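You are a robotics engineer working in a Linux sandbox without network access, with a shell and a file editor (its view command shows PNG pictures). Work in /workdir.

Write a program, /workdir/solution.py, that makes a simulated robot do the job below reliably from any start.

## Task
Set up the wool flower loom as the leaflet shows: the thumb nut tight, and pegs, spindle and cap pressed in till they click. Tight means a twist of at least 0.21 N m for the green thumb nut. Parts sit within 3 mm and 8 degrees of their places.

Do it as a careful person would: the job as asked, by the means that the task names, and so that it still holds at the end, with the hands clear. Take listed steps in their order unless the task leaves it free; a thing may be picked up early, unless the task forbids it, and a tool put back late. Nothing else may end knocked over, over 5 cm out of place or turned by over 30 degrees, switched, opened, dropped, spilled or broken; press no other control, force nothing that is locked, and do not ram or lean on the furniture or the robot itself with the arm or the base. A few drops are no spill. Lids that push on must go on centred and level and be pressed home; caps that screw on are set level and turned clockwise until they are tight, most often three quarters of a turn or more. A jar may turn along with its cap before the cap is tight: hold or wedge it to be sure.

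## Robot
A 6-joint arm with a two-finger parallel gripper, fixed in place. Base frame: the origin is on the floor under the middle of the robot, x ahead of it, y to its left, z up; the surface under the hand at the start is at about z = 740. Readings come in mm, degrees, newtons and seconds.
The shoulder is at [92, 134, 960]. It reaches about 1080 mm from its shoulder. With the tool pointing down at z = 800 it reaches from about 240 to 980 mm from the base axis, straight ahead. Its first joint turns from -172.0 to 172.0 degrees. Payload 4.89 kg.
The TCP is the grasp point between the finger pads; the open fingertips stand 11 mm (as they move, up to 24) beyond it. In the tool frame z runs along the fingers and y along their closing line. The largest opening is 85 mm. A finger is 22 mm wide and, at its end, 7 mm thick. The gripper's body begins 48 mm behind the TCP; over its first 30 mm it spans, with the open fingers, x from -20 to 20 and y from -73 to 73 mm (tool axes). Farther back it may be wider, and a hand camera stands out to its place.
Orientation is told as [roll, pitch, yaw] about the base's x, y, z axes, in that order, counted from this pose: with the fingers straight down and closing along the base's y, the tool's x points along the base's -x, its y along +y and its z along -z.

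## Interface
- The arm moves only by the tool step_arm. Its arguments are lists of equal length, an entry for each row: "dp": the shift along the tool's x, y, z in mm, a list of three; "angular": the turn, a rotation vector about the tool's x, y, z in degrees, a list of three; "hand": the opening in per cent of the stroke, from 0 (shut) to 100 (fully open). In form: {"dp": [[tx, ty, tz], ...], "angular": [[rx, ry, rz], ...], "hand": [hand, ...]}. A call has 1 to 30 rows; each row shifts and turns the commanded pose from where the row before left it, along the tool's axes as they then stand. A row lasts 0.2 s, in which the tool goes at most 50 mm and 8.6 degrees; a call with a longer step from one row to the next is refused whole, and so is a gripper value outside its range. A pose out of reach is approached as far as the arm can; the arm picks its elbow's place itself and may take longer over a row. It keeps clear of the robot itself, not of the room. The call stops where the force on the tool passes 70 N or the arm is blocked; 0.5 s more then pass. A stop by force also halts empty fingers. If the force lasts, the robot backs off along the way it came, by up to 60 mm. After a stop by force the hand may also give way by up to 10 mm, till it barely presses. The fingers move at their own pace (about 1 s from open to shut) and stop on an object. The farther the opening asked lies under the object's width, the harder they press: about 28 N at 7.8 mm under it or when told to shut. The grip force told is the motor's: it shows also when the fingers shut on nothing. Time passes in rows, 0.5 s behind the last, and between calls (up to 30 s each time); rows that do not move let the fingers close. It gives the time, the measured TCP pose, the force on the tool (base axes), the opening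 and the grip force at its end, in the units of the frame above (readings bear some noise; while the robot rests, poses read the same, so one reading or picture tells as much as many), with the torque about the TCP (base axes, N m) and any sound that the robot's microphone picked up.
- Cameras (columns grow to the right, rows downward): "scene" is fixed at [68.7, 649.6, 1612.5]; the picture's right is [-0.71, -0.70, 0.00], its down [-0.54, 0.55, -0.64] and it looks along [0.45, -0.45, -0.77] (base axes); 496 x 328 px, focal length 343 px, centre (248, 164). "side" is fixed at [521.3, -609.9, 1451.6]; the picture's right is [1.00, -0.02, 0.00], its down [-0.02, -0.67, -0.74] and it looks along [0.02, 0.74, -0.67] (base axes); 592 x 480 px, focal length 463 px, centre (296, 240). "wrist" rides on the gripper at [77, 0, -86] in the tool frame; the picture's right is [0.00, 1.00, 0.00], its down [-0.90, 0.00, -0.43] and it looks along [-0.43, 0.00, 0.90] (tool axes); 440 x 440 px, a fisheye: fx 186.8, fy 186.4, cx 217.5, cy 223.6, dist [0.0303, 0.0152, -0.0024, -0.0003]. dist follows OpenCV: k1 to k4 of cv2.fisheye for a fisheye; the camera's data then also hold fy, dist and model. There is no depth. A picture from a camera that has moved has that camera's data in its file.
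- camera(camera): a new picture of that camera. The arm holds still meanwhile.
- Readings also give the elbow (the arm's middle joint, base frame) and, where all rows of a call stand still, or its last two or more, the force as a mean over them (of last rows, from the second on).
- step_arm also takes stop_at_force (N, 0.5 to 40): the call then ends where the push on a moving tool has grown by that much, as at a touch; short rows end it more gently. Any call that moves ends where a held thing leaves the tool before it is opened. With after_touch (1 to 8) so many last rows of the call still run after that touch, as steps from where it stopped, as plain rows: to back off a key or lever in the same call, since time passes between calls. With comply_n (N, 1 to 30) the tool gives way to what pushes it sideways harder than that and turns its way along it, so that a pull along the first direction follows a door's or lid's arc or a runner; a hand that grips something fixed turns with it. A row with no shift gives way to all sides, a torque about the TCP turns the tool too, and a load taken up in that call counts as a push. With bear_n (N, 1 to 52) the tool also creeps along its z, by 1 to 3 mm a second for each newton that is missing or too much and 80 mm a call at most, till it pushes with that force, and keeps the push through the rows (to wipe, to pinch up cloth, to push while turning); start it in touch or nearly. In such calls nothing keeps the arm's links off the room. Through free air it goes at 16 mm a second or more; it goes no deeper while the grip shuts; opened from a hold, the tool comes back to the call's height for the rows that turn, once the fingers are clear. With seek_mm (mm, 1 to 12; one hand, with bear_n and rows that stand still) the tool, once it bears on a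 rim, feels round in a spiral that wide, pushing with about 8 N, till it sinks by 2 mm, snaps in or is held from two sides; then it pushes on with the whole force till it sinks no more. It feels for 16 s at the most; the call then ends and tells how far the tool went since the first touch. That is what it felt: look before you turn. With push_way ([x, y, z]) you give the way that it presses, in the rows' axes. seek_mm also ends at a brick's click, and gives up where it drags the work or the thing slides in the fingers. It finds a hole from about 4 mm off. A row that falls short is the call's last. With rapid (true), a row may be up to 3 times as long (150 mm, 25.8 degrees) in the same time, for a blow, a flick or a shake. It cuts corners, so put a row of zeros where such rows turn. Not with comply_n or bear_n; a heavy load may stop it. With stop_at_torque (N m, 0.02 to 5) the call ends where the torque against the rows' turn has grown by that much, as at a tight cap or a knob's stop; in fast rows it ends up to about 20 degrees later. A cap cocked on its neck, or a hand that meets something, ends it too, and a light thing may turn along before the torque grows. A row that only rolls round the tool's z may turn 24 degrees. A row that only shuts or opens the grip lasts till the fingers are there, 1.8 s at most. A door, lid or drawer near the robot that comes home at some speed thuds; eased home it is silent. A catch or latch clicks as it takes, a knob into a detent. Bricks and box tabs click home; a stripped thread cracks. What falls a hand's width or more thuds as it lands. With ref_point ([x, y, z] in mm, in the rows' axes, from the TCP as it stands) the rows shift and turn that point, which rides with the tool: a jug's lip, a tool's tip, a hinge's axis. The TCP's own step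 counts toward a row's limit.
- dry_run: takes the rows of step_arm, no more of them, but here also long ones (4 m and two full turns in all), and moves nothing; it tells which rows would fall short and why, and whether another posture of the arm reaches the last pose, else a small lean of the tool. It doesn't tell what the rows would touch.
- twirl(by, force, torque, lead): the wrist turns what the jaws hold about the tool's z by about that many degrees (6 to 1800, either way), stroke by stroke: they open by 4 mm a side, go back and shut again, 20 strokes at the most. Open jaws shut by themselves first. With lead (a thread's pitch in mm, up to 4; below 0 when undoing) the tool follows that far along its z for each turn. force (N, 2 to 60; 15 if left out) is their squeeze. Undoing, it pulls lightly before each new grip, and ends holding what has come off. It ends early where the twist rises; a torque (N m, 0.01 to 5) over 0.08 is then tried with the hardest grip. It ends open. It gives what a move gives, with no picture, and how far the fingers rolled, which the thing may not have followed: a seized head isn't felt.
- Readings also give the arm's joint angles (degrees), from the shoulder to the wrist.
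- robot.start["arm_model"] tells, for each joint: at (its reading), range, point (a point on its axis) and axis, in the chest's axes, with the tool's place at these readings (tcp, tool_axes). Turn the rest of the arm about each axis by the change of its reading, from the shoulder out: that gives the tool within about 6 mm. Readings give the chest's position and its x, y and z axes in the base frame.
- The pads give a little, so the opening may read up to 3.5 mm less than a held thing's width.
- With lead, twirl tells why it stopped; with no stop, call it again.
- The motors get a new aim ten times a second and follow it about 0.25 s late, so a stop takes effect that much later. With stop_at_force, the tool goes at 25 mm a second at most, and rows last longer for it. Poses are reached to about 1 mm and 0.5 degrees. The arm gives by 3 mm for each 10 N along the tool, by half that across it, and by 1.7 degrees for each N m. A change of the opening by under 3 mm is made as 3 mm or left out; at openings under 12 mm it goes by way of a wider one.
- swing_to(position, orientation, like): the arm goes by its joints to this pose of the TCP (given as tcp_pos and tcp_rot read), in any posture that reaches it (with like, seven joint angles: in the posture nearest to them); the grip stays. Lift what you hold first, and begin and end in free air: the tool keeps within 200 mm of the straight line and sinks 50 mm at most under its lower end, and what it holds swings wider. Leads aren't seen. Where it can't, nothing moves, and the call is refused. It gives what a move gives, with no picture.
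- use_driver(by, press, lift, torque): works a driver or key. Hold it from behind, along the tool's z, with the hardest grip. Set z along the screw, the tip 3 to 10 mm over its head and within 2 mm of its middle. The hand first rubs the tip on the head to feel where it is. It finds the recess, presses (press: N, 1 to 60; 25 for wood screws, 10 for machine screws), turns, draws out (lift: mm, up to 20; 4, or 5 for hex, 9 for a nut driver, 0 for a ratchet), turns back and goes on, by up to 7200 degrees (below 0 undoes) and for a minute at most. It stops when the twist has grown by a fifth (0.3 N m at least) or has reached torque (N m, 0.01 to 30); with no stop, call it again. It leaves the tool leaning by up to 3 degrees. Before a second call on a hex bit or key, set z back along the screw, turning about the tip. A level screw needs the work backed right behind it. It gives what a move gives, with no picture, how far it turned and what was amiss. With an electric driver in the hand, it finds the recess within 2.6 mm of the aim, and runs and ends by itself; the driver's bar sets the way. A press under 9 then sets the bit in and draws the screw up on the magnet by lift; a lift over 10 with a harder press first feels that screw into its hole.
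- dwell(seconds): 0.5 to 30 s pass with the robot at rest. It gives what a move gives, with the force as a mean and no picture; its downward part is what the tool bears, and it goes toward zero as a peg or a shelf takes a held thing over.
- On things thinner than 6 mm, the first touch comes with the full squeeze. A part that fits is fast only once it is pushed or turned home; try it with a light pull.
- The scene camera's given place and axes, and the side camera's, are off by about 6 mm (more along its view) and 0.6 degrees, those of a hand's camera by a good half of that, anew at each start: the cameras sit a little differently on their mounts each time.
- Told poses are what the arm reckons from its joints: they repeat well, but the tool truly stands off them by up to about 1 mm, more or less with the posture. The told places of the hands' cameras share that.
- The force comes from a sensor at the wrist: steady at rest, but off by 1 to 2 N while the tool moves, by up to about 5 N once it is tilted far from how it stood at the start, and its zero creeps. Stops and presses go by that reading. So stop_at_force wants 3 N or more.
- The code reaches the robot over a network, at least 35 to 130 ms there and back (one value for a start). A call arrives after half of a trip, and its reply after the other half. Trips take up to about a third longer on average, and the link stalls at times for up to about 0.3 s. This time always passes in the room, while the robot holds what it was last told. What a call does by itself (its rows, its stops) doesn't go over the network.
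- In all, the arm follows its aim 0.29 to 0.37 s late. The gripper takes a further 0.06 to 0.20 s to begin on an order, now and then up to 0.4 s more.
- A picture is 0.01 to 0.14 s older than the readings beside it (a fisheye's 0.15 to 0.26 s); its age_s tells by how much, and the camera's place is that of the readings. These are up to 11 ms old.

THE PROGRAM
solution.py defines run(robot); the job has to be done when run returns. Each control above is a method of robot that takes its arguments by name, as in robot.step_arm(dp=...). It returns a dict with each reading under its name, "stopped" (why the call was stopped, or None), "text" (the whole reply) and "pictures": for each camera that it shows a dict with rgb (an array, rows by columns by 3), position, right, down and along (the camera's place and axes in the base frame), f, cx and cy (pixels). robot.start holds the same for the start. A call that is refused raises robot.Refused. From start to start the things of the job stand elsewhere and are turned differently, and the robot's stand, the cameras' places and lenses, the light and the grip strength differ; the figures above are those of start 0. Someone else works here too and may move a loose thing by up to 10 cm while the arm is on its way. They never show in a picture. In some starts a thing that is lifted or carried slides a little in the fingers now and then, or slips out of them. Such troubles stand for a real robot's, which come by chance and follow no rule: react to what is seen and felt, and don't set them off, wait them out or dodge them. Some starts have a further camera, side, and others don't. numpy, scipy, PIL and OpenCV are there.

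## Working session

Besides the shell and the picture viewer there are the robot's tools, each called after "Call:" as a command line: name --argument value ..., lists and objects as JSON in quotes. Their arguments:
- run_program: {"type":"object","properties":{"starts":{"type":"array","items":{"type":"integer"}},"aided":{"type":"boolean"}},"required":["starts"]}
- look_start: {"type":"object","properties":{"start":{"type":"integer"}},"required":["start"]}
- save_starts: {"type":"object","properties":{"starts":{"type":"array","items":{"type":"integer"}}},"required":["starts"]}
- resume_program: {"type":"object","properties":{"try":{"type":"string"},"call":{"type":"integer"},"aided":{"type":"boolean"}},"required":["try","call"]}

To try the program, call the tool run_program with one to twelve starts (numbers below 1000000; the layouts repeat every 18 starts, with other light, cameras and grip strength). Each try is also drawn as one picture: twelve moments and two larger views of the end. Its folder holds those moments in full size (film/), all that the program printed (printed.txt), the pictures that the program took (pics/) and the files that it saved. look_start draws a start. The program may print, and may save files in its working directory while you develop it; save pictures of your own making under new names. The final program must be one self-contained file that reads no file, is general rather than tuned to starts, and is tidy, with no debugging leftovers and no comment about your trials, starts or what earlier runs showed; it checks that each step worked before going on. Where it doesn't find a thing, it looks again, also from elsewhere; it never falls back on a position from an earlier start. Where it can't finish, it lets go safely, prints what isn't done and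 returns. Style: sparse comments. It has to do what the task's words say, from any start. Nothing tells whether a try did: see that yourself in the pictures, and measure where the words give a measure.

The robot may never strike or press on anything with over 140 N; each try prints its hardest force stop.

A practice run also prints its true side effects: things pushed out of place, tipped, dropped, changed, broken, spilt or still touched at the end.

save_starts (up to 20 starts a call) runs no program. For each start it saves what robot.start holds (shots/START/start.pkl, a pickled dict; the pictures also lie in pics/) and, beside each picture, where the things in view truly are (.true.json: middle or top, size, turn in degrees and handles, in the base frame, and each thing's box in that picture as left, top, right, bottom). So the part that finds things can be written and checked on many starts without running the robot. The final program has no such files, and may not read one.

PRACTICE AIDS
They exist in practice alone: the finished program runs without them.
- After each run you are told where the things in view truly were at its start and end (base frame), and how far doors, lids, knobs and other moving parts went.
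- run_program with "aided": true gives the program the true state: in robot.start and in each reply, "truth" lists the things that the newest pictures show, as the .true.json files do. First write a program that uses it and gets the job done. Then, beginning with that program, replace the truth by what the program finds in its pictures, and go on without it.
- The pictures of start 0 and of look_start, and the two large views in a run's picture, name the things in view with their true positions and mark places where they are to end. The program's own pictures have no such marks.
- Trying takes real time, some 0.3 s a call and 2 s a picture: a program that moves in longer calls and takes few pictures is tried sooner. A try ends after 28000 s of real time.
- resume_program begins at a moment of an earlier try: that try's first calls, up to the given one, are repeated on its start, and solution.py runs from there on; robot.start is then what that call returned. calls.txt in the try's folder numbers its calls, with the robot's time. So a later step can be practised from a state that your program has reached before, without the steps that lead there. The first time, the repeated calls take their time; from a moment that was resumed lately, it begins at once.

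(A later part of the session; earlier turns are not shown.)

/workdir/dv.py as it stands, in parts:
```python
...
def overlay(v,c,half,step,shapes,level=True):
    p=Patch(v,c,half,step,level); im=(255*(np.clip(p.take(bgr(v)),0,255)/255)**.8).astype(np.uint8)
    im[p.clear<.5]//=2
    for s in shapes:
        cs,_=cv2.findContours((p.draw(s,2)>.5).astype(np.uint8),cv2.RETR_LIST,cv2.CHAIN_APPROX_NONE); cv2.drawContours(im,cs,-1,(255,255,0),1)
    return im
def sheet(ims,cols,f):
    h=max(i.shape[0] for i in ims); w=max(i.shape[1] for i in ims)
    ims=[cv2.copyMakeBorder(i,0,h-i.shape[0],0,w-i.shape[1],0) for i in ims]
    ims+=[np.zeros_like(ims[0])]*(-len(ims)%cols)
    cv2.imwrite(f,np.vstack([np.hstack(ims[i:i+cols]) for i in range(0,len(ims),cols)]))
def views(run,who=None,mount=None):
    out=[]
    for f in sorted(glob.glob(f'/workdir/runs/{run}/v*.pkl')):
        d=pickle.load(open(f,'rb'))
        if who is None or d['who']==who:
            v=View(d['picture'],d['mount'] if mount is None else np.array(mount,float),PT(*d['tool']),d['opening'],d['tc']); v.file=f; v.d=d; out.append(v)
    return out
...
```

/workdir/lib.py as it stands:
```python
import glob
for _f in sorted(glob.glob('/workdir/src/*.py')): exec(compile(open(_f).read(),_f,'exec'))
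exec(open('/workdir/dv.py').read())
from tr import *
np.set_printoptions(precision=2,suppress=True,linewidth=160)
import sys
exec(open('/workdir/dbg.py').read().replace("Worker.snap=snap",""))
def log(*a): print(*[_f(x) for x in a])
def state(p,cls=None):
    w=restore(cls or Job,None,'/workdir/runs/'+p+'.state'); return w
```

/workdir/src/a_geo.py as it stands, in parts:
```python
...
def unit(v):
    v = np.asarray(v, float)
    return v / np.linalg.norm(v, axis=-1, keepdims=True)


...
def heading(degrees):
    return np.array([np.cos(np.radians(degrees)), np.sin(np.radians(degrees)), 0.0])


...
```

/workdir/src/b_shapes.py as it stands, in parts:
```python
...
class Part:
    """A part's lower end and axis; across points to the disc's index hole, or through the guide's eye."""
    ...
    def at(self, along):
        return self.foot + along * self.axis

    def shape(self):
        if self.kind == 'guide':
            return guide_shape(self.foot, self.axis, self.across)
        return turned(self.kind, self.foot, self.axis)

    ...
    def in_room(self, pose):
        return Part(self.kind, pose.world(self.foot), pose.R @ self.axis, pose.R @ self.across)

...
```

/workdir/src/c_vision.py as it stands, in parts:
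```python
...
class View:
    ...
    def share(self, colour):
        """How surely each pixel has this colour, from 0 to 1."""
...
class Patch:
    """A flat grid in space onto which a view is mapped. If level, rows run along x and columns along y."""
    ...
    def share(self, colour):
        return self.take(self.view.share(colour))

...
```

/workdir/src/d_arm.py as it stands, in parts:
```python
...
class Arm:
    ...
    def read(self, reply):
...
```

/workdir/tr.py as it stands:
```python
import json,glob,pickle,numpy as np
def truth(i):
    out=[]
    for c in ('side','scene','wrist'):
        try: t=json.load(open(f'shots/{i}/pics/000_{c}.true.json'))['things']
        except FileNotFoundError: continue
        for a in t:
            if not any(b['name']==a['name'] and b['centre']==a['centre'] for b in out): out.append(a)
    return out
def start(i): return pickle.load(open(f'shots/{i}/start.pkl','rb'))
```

```bash
cd /workdir; grep -A1 -E "snap [0-9]+ (take|in_hand)" runs/020_start3/log.txt | grep -v "^--" | paste - - | awk '{print $3,$4,$6,$7,$8,$9,$10,$11}' | tr '\n' ';'; cat > t1.py <<'E'
from lib import *
import re
txt=open('runs/020_start3/log.txt').read().splitlines()
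def parts(run):
    out={}; last=None
    for l in open(f'runs/{run}/log.txt'):
        m=re.search(r"fetch (\('.*?\]), (-?[\d.]+)\)",l)
        if m: k,f,a=eval(m.group(1)+')'); last=Part(k,f,unit(a),heading(float(m.group(2))))
        m=re.search(r"snap (\d+) take",l)
        if m: out[int(m.group(1))]=last
    return out
P=parts('020_start3'); vs={int(v.file[-7:-4]):v for v in views('020_start3')}
ims=[];ims2=[]
for n in list(P)[1:16:2]:
    v=vs[n]; p=P[n]; ims.append(overlay(v,p.at(p.length/2),36,0.4,[p.shape()],False))
    pa=Patch(v,p.at(p.length/2),36,0.4,False); ims2.append(np.dstack([pa.share(p.kind if p.kind!='spindle' else 'wood')*255]*3).astype(np.uint8))
ims3=[];ims4=[]
for n,v in [(n,v) for n,v in vs.items() if v.d['who']=='in_hand'][2:18:2]:
    p=Part(**{k:x for k,x in v.d['held'].items() if k!='length'}).in_room(v.tool); v.clear[:]=1
    ims3.append(overlay(v,p.at(p.length/2),36,0.4,[p.shape()],False))
    pa=Patch(v,p.at(p.length/2),36,0.4,False); ims4.append(np.dstack([pa.share(p.kind if p.kind!='spindle' else 'wood')*255]*3).astype(np.uint8))
sheet(ims+ims2+ims3+ims4,8,'v/a.png')
E
python3 t1.py
```

```text
2 take still yellow [0.0, 1.5] 0.69 ;4 take still yellow [-1.0, 0.0] 0.69 ;5 in_hand in hand [0.0, -0.5] 0.6 ;6 in_hand in hand [-1.0, 0.5] 0.33 ;8 take still yellow [-0.5, 0.5] 0.05 ;9 in_hand in hand [0.0, 1.5] 0.34 ;10 in_hand in hand [1.0, 1.0] 0.28 ;12 take still yellow [-0.5, 0.0] 0.67 ;14 take still yellow [-0.5, 1.0] 0.53 ;15 in_hand in hand [0.0, 0.5] 0.38 ;16 in_hand in hand [1.5, 1.0] 0.4 ;18 take still yellow [-0.5, 0.5] 0.68 ;20 take still yellow [-1.0, 0.0] 0.42 ;21 in_hand in hand [0.0, -0.5] 0.37 ;22 in_hand in hand [-0.5, -0.5] 0.24 ;24 take still orange [0.0, 0.5] 0.25 ;26 take still orange [-1.0, 0.5] 0.42 ;27 in_hand in hand [-0.5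, 0.0] 0.33 ;28 in_hand in hand [-1.5, 0.5] 0.25 ;30 take still orange [-1.0, 0.5] 0.43 ;32 take still orange [-0.5, 0.5] 0.34 ;33 in_hand in hand [0.5, 1.0] 0.11 ;34 in_hand in hand [-1.5, 0.0] 0.13 ;36 take still orange [0.0, 0.0] 0.28 ;38 take still orange [-0.5, 0.5] 0.52 ;39 in_hand in hand [-0.5, 0.0] 0.25 ;40 in_hand in hand [0.5, 1.0] 0.32 ;42 take still orange [-0.5, 0.0] -0.17 ;43 in_hand in hand [1.0, 0.5] 0.13 ;44 in_hand in hand [-1.0, 0.5] 0.25 ;47 take still spindle [0.5, -0.5] 0.74 ;49 take still spindle [-1.0, 0.0] 0.79 ;50 in_hand in hand [-1.0, 0.0] 0.36 ;51 in_hand in hand [11.5, 0.5] 0.27 ;
```

View /workdir/v/a.png

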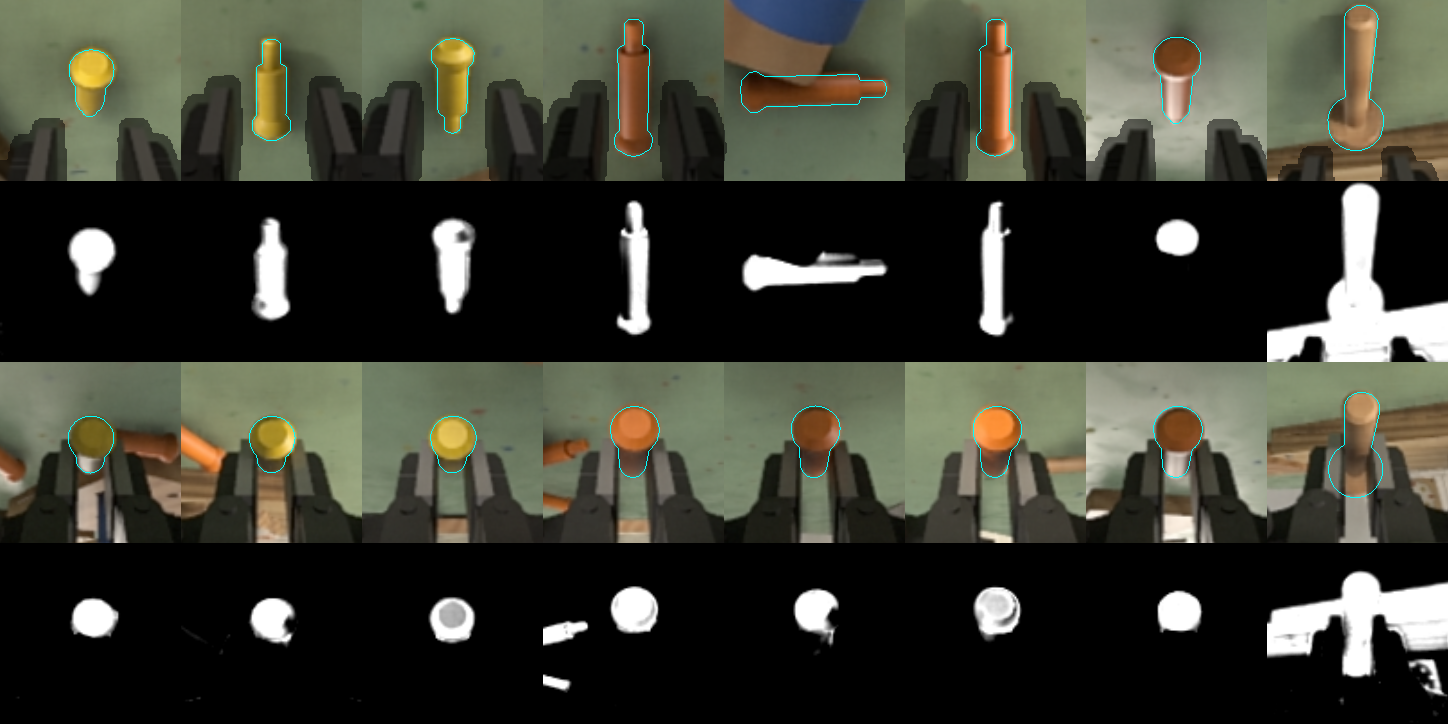

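```bash
cd /workdir && ls && wc -l src/* && cat build.sh res.sh lg.sh rep.sh && cat dbg.py x3.py
```

```text
__pycache__
base0.py
build.sh
cal_off.py
dbg.py
dv.py
lg.sh
lib.py
pics
rep.sh
res.sh
runs
shots
solution.py
src
start0
t1.py
t2.py
t3.py
t4.py
t5.py
t6.py
tr.py
v
vis.py
x1.py
x2.py
x3.py
x4.py
   58 src/a_geo.py
  158 src/b_shapes.py
  260 src/c_vision.py
  157 src/d_arm.py
  241 src/e_room.py
  156 src/f_eye.py
  105 src/f_find.py
  218 src/g_hand.py
  204 src/h_job.py
 1557 total
#!/bin/bash
cd /workdir; cat src/*.py $@ > solution.py; python3 -m py_compile solution.py
#!/bin/bash
# res.sh run state first [last]
cd /workdir; sed '/^def run/,$d' x3.py > x4.py
cat >> x4.py <<F
def run(robot):
    go(restore(Job,Spy(robot),'/workdir/runs/$1/$2.state'),$3,${4:-99})
F
./build.sh dbg.py x4.py; grep "STATE $2 " runs/$1/log.txt
#!/bin/bash
grep -v -E "snap [0-9]|STATE" /workdir/runs/$1*/log.txt | cut -c1-${2:-200}
#!/bin/bash
# rep.sh run from to : compact replies
sed -n "${2:-1},${3:-9999}p" /workdir/runs/$1/replies.txt | sed -E 's/\| (joint angles|elbow|chest position|chest axes|joints allow a turn about the tool.s z of): [^|]*//g; s/; the commanded pose now lies on the row.s line, as far along as the tool got//; s/the force on the tool changed by as much as was asked/TOUCH/; s/wrist_//g; s/tcp_//g; s/time_s: //; s/finger_force/ff/'

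import pickle, time, traceback, sys
_snap=Worker.snap; _n=[0]; _calls=[0]
def _f(x):
    if isinstance(x,Part): return (x.kind,_f(x.foot),np.round(x.axis,3).tolist(),round(bearing(x.across),1))
    if isinstance(x,tuple): return tuple(_f(v) for v in x)
    if isinstance(x,Pose): return (_f(x.p),round(x.yaw,1),round(x.lean,1))
    return np.round(np.asarray(x,float),2).tolist() if isinstance(x,(np.ndarray,float,np.floating)) else x
def log(*a):
    with open('log.txt','a') as f: print('[%d]'%_calls[0],*[_f(x) for x in a],file=f)
def snap(self):
    v=_snap(self); _n[0]+=1
    pickle.dump(dict(picture=v.picture,tool=(v.tool.p,v.tool.R),opening=v.opening,mount=self.mount,tc=self.table_colour,who=sys._getframe(1).f_code.co_name,held=getattr(self,'held',None) and vars(self.held),table=self.room.table,base=self.room.base,block=self.room.block,call=_calls[0]),open('v%03d.pkl'%_n[0],'wb'))
    log('snap',_n[0],sys._getframe(1).f_code.co_name)
    return v
Worker.snap=snap
class Spy:
    def __init__(s,robot): s.r=robot; s.start=robot.start; s.Refused=robot.Refused
    def __getattr__(s,name):
        def call(**k):
            rep=getattr(s.r,name)(**k); _calls[0]+=1
            with open('replies.txt','a') as f: print('[%d]'%_calls[0],name,{a:b for a,b in k.items() if a not in('dp','angular','hand')},len(k.get('dp',[])),k.get('hand',[0])[-1],'|',rep['text'].replace('\n',' | ') if name!='camera' else '',file=f)
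            return rep
        return call
def _plain(o):
    if isinstance(o,(Part,Pose,Room,Kinematics,Arm,Grip)): return ('@',type(o).__name__,{k:_plain(v) for k,v in vars(o).items() if k not in('robot','reply')})
    if isinstance(o,dict): return {k:_plain(v) for k,v in o.items()}
    if isinstance(o,list): return [_plain(v) for v in o]
    return o
def _rich(o):
    if isinstance(o,tuple) and len(o)==3 and isinstance(o[0],str) and o[0]=='@':
        x=object.__new__(globals()[o[1]]); vars(x).update({k:_rich(v) for k,v in o[2].items()}); return x
    if isinstance(o,dict): return {k:_rich(v) for k,v in o.items()}
    if isinstance(o,list): return [_rich(v) for v in o]
    return o
def keep(w,name):
    import gzip
    pickle.dump((_calls[0],{k:_plain(v) for k,v in vars(w).items() if k!='robot'}),gzip.open(name+'.state','wb',1)); log('STATE',name,'call',_calls[0])
def restore(cls,robot,path):
    import gzip
    _calls[0],d=pickle.load(gzip.open(path,'rb')); w=object.__new__(cls); vars(w).update({k:_rich(v) for k,v in d.items()})
    w.robot=w.arm.robot=robot; return w
import os
RESUME=os.environ.get('X') or None
def go(w,first=0,last=99):
    for i,(name,step) in enumerate(w.steps()):
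        if i<first or i>last: continue
        log('=====',i,name)
        try: step()
        except Exception as e:
            log('FAILED',traceback.format_exc()[-700:]); print(i,name,repr(e)); keep(w,'fail'); w.snap(); return
        keep(w,'s%d'%i)
def run(robot):
    go(Job(Spy(robot)))
```

```bash
cd /workdir && cat src/a_geo.py src/b_shapes.py src/d_arm.py
```

```text
"""Sets up the wool flower loom: disc, nut, yellow pegs, orange pegs, spindle, bobbin, cap, guide."""
from functools import lru_cache, partial

import cv2
import numpy as np
from scipy import ndimage
from scipy.optimize import least_squares
from scipy.spatial.transform import Rotation

UP = np.array([0.0, 0.0, 1.0])


class Failed(Exception):
    """A step could not be done."""


class Missed(Failed):
    """A part was not where the hand went for it."""


def unit(v):
    v = np.asarray(v, float)
    return v / np.linalg.norm(v, axis=-1, keepdims=True)


def turn(axis, degrees):
    return Rotation.from_rotvec(unit(axis) * np.radians(degrees)).as_matrix()


def heading(degrees):
    return np.array([np.cos(np.radians(degrees)), np.sin(np.radians(degrees)), 0.0])


def bearing(v):
    return float(np.degrees(np.arctan2(v[1], v[0])))


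def wrap(degrees, period=360.0):
    return (degrees + period / 2) % period - period / 2


def at_height(p, z):
    return np.array([p[0], p[1], z], float)


def apart(p, q):
    return float(np.hypot(p[0] - q[0], p[1] - q[1]))


def tool_axes(yaw, lean=0.0):
    """Tool axes as columns. The camera is on the side opposite to yaw; lean > 0 lowers that side."""
    return turn(UP, yaw) @ turn([0, 1, 0], -lean) @ np.diag([-1.0, 1.0, -1.0])


def angle_between(R, Q):
    return float(np.degrees(Rotation.from_matrix(R.T @ Q).magnitude()))


# Shapes are lists of convex pieces, each an array of points. Lengths are in mm.

def peg_profile(length):
    return [(0, 2.5), (1, 3.5), (11, 3.5), (11, 6), (length - 9, 6), (length - 6, 8), (length - 3, 8), (length, 5)]


# Round parts: (distance from the lower end, radius).
PROFILE = {
    'yellow': peg_profile(41),
    'orange': peg_profile(57),
    'spindle': [(0, 3), (1, 4), (11.5, 4), (11.5, 13), (17.5, 13), (17.5, 5), (86, 5), (88, 3.5)],
    'nut': [(0, 14.6), (14.5, 14.6), (16, 13.3)],
    'cap': [(0, 11), (2, 12.5), (9, 13), (13, 12), (17, 8.5), (20, 3)],
    'bobbin': [(0, 24), (5, 24), (5, 22), (55, 22), (55, 24), (60, 24)],
    'disc': [(0, 68), (14, 68), (14, 17), (30, 17)],
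}
# A lying part: the slope of its axis in degrees, and the height of the axis at the lower end.
LYING = {'yellow': (4.76, 5.07), 'orange': (2.86, 5.44), 'spindle': (-6.66, 14.94)}
BASE_SIZE = (160, 290, 22)
BLOCK_SIZE = (126, 170, 20)
# Places on the boards; y runs along the long side.
BOLT, GUIDE_HOLE, SPINDLE_HOLE = (0, 55), (-45, -55), (25, -105)
BOLT_HEIGHT = 46
INDEX_RADIUS, INDEX_ANGLE = 30, -67.5
BLOCK_HOLES = [(x, y) for x in (-42, 0) for y in (-63, -21, 21, 63)] + [(42, 42)]
BLOCK_GUIDE = (42, -42)
DISC_THICK, GUIDE_LENGTH, GUIDE_IN_BLOCK = 14, 69, 8
# The disc's peg holes: colour, radius and angle from the index hole.
RINGS = [('orange', 58, a - 22.5) if a % 90 == 0 else ('yellow', 47, a - 22.5) for a in range(0, 360, 45)]
LEAFLET_WIDTH, LEAFLET_DEPTH, LEAFLET_HEIGHT = 420, 195, 265


def circle(middle, axis, radius, count=24):
    u = unit(np.cross(axis, UP if abs(axis[2]) < 0.9 else [1, 0, 0]))
    t = np.linspace(0, 2 * np.pi, count, endpoint=False)[:, None]
    return middle + radius * (np.cos(t) * u + np.sin(t) * np.cross(axis, u))


def turned(kind, foot, axis=UP):
    rim = circle(np.zeros(3), axis, 1.0, 32)
    rims = [(s, foot + s * axis + r * rim) for s, r in PROFILE[kind]]
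    return [np.vstack([a, b]) for (s, a), (t, b) in zip(rims, rims[1:]) if t > s]


def box(x, y, z):
    return np.array([[i, j, k] for i in x for j in y for k in z], float)


def on_board(pose, xy, z=0.0):
    """A point given in the frame pose = (x, y, z, yaw)."""
    return np.asarray(pose[:3], float) + turn(UP, pose[3]) @ [xy[0], xy[1], z]


def spot_of_holes(base):
    return on_board(base, np.mean([GUIDE_HOLE, SPINDLE_HOLE], 0))


def board(pose, size):
    """A board whose top has its middle at pose."""
    corners = box((-size[0] / 2, size[0] / 2), (-size[1] / 2, size[1] / 2), (-size[2], 0))
    return [corners @ turn(UP, pose[3]).T + pose[:3]]


def guide_shape(foot, axis, across):
    """The yarn guide; across is the direction through its eye."""
    frame = np.array([across, np.cross(axis, across), axis])
    t = np.radians(np.arange(0, 361, 30))
    eye = [[[x, r * np.cos(a), 56 + r * np.sin(a)] for x in (-5, 5) for r in (6.5, 13.2) for a in pair]
           for pair in zip(t, t[1:])]
    return [np.array(p) @ frame + foot for p in [box((-5, 5), (-5, 5), (0, 46))] + eye]


class Part:
    """A part's lower end and axis; across points to the disc's index hole, or through the guide's eye."""

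    def __init__(self, kind, foot, axis=UP, across=(1.0, 0.0, 0.0)):
        self.kind = kind
        self.foot, self.axis, self.across = (np.array(v, float) for v in (foot, axis, across))
        self.length = GUIDE_LENGTH if kind == 'guide' else PROFILE[kind][-1][0]

    def at(self, along):
        return self.foot + along * self.axis

    def shape(self):
        if self.kind == 'guide':
            return guide_shape(self.foot, self.axis, self.across)
        return turned(self.kind, self.foot, self.axis)

    def surface(self):
        """Points all over the part."""
        if self.kind == 'guide':
            return np.vstack([skin(piece, 2) for piece in self.shape()])
        along, radius = np.array(PROFILE[self.kind], float).T
        between = np.arange(0.5, self.length, 1.5)
        rims = zip(np.append(along, between), np.append(radius, np.interp(between, along, radius)))
        return np.vstack([circle(self.at(s), self.axis, r) for s, r in rims])

    def moved(self, shift, rotation=np.eye(3), about=0.0):
        """Shifted, and turned about a point on its axis."""
        axis = rotation @ self.axis
        return Part(self.kind, self.at(about) + shift - about * axis, axis, rotation @ self.across)

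    def in_tool(self, pose):
        return Part(self.kind, pose.local(self.foot), self.axis @ pose.R, self.across @ pose.R)

    def in_room(self, pose):
        return Part(self.kind, pose.world(self.foot), pose.R @ self.axis, pose.R @ self.across)

    def ring(self, radius, angle):
        """A place on the disc's face."""
        return self.at(DISC_THICK) + radius * turn(self.axis, angle) @ self.across


def lying(kind, x, y, yaw, floor):
    """A part that lies on a level surface with its middle at x, y and points its head along yaw."""
    slope, height = LYING[kind]
    axis = heading(yaw) * np.cos(np.radians(slope)) + UP * np.sin(np.radians(slope))
    foot = at_height([x, y] - axis[:2] * PROFILE[kind][-1][0] / 2, floor + height)
    return Part(kind, foot, axis, heading(yaw + 90))


def tip_reach(opening):
    """How far the fingertips stand beyond the TCP."""
    return float(np.interp(opening, [0, 14, 24, 34, 51, 64, 75, 85], [23.9, 24.2, 23.8, 22.9, 20.8, 17.7, 14.5, 10.8]))


def finger_pieces(opening):
    tip, y = tip_reach(opening), opening / 2
    return [box((-w, w), (side * a, side * b), z) for side in (1, -1)
            for w, a, b, z in ((11, y, y + 7, (tip - 38, tip)), (7.5, y + 7, y + 13.5, (tip - 38, tip - 6)))]


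def body_pieces(opening):
    tip, y = tip_reach(opening), opening / 2
    pieces = []
    for side in (1, -1):
        for w, low, high in ((19.5, (y, y + 14, tip - 38), (5, 20, -80)),
                             (14, (y + 12, y + 29, tip - 42), (45, 62 + opening / 8, -64 - opening / 4))):
            pieces.append(np.array([[x, side * v, z] for x in (-w, w) for k in (0, 1)
                                    for v, z in ((high[k], high[2]), (low[k], low[2]))]))
    return pieces + [box((-20, 20), (-42, 42), (-100, -49))]


WRIST_PIECES = [box((-39, 39), (-39, 39), (-285, -100)), box((63, 99), (-17, 17), (-119, -83)),
                box((39, 63), (-10, 10), (-130, -106)), box((-58, -39), (-22, 22), (-123, -85))]
CAMERA = np.array([77.0, 0.0, -86.0])


def skin(piece, spacing):
    """Points on the faces of an eight-cornered piece."""
    c = piece.reshape(2, 2, 2, 3)
    steps = [np.linspace(0, 1, int(np.linalg.norm(np.diff(c, axis=i), axis=-1).max() / spacing) + 2) for i in range(3)]
    grid = np.stack(np.meshgrid(*steps, indexing='ij'), -1).reshape(-1, 3)
    grid = grid[((grid == 0) | (grid == 1)).any(1)]
    u, v, w = (np.stack([1 - g, g], 1) for g in grid.T)
    return np.einsum('ni,nj,nk,ijkd->nd', u, v, w, c)


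class Pose:
    """A place of the TCP with the closing line level."""

    def __init__(self, p, yaw, lean=0.0, R=None):
        self.p, self.yaw, self.lean = np.array(p, float), float(yaw), float(lean)
        self.R = tool_axes(yaw, lean) if R is None else R

    def shifted(self, by):
        return Pose(self.p + by, self.yaw, self.lean)

    def lifted(self, z):
        return Pose(at_height(self.p, z), self.yaw, self.lean)

    def towards(self, other, share):
        return Pose(*(a + share * (b - a) for a, b in ((self.p, other.p), (self.yaw, other.yaw), (self.lean, other.lean))))

    def world(self, local):
        return np.asarray(local, float) @ self.R.T + self.p

    def local(self, point):
        return (np.asarray(point, float) - self.p) @ self.R


def pose_with(local, point, yaw, lean=0.0):
    """The pose that brings a point of the tool to a point of the room."""
    return Pose(point - tool_axes(yaw, lean) @ local, yaw, lean)


class Kinematics:
    def __init__(self, start):
        model = start['arm_model']
        point, axis = np.array(model['point']), np.array(model['axis'])
        side = axis[1]

        def span(a, b):
            return np.linalg.norm(np.cross(b - a, side))

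        self.shoulder = np.array(start['chest position']) + at_height(point[0], point[1][2])
        centre = point[6] - axis[6] * ((point[6] - point[5]) @ axis[6])
        self.offset = (centre - point[0]) @ side
        self.upper, self.fore, self.wrist = span(point[1], point[3]), span(point[3], point[4]), span(point[5], centre)
        self.hand = np.linalg.norm(np.array(model['tcp']) - centre)

    def pan(self, pose):
        w = pose.p - self.hand * pose.R[:, 2] - self.shoulder
        return bearing(w) - np.degrees(np.arcsin(min(1.0, self.offset / np.hypot(w[0], w[1]))))

    def unwound(self, pose):
        """The same pose, its yaw counted so that the last joint stays in its range."""
        pan = self.pan(pose)
        return Pose(pose.p, pan + wrap(pose.yaw - pan), pose.lean)

    def solve(self, pose):
        """(degrees to spare in the joints, points on the wrist); the first is negative out of reach."""
        pan, z = self.pan(pose), pose.R[:, 2]
        out, side = heading(pan), heading(pan + 90)
        centre = pose.p - self.hand * z
        link = unit(np.cross(side, z) + 1e-9)
        elbow_end = centre + self.wrist * link
        reach = np.hypot((elbow_end - self.shoulder) @ out, elbow_end[2] - self.shoulder[2])
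        cosine = (reach ** 2 - self.upper ** 2 - self.fore ** 2) / (2 * self.upper * self.fore)
        elbow = np.degrees(np.arccos(np.clip(cosine, -1, 1)))
        roll = np.degrees(np.arctan2(-link @ pose.R[:, 1], link @ pose.R[:, 0]))
        roll = pan - pose.yaw + wrap(roll - pan + pose.yaw)
        spare = min(elbow - 22, 142 - elbow, 168 - abs(roll), 68 - np.degrees(np.arcsin(min(1.0, abs(z @ side)))))
        return spare, np.array([elbow_end - side * k for k in (-15, 60, 135, 175)] + [centre])


class Arm:
    """Moves the hand and keeps track of the pose that it was last told."""

    def __init__(self, robot):
        self.robot = robot
        self.kin = Kinematics(robot.start)
        self.hand = 100.0
        self.heard = ''
        self.read(robot.start)
        self.aim = self.pose

    def read(self, reply):
        self.reply = reply
        self.p = np.array(reply['tcp_pos'], float)
        R = Rotation.from_euler('xyz', reply['tcp_rot'], degrees=True).as_matrix() @ tool_axes(0)
        yaw = bearing(R[:, 1]) - 90
        guess = reply['joint angles'][0] - reply['joint angles'][-1]
        lean = np.degrees(np.arctan2(R[:, 2] @ heading(yaw), -R[2, 2]))
        self.pose = Pose(self.p, guess + wrap(yaw - guess), lean, R)
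        self.force = np.array(reply['wrist_force'], float)
        self.opening, self.squeeze = reply['opening'], reply['finger_force']
        self.stopped = reply['stopped']
        self.heard += str(reply.get('heard') or '')
        return reply

    def resync(self):
        self.aim = self.pose

    def follow(self, poses, **options):
        """Runs one row for each pose; False if it was stopped on the way."""
        for first in range(0, len(poses), 30):
            p, R, dp, angular = self.aim.p, self.aim.R, [], []
            for pose in poses[first:first + 30]:
                dp.append((R.T @ (pose.p - p)).tolist())
                angular.append(Rotation.from_matrix(R.T @ pose.R).as_rotvec(degrees=True).tolist())
                p, R = pose.p, pose.R
            begin = self.aim
            self.read(self.robot.step_arm(dp=dp, angular=angular, hand=[self.hand] * len(dp), **options))
            self.aim = pose
            if self.stopped or np.linalg.norm(self.p - pose.p) > 12:
                way = pose.p - begin.p
                share = (self.p - begin.p) @ way / (way @ way + 1e-9)
                self.aim = begin.towards(pose, share)
                if np.linalg.norm(self.aim.p - self.p) > 2.5 or angle_between(self.aim.R, self.pose.R) > 1.5:
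                    self.resync()
                return False
        return True

    def move(self, *stations, step=40.0, turn_step=7.5, settle=0, **options):
        poses, here = [], self.aim
        for there in stations:
            size = max(np.linalg.norm(there.p - here.p) / step,
                       np.hypot(there.yaw - here.yaw, there.lean - here.lean) / turn_step)
            count = int(np.ceil(size)) + (1 if size > 2 else 0)
            shares = np.arange(1, count + 1) / max(count, 1)
            if size > 2:
                shares = (np.arange(1, count + 1) - 0.5) / (count - 1)
                shares[-1] = 1
            poses += [here.towards(there, s) for s in shares]
            here = there
        done = self.follow(poses + [here] * max(settle, 0 if poses else 1), **options)
        if done and settle and not options:
            if np.linalg.norm(self.p - here.p) > 1.6 or angle_between(self.pose.R, here.R) > 1:
                self.resync()
                done = self.follow([here] * 3)
        return done

    def settle(self, goal):
        """Goes to a pose close by, making up for what the joints fall short."""
        self.move(goal, step=5, settle=2)
        error = goal.p - self.p
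        if np.linalg.norm(error) > 0.5:
            self.follow([goal.shifted(0.7 * np.clip(error, -1.5, 1.5))] * 2)
        self.aim = self.aim.shifted(0.5 * (self.p - self.aim.p))

    def probe(self, by, force, step=1.0):
        """Moves in a line till the force rises; True at a touch."""
        count = int(np.ceil(np.linalg.norm(by) / step))
        poses = [self.aim.shifted(np.asarray(by) * (i + 1) / count) for i in range(count)]
        return not self.follow(poses, stop_at_force=force)

    def set_opening(self, width):
        self.hand = float(np.clip(width / 0.85, 0, 100))

    def fingers(self, width):
        self.set_opening(width)
        self.follow([self.aim] * 3)
```

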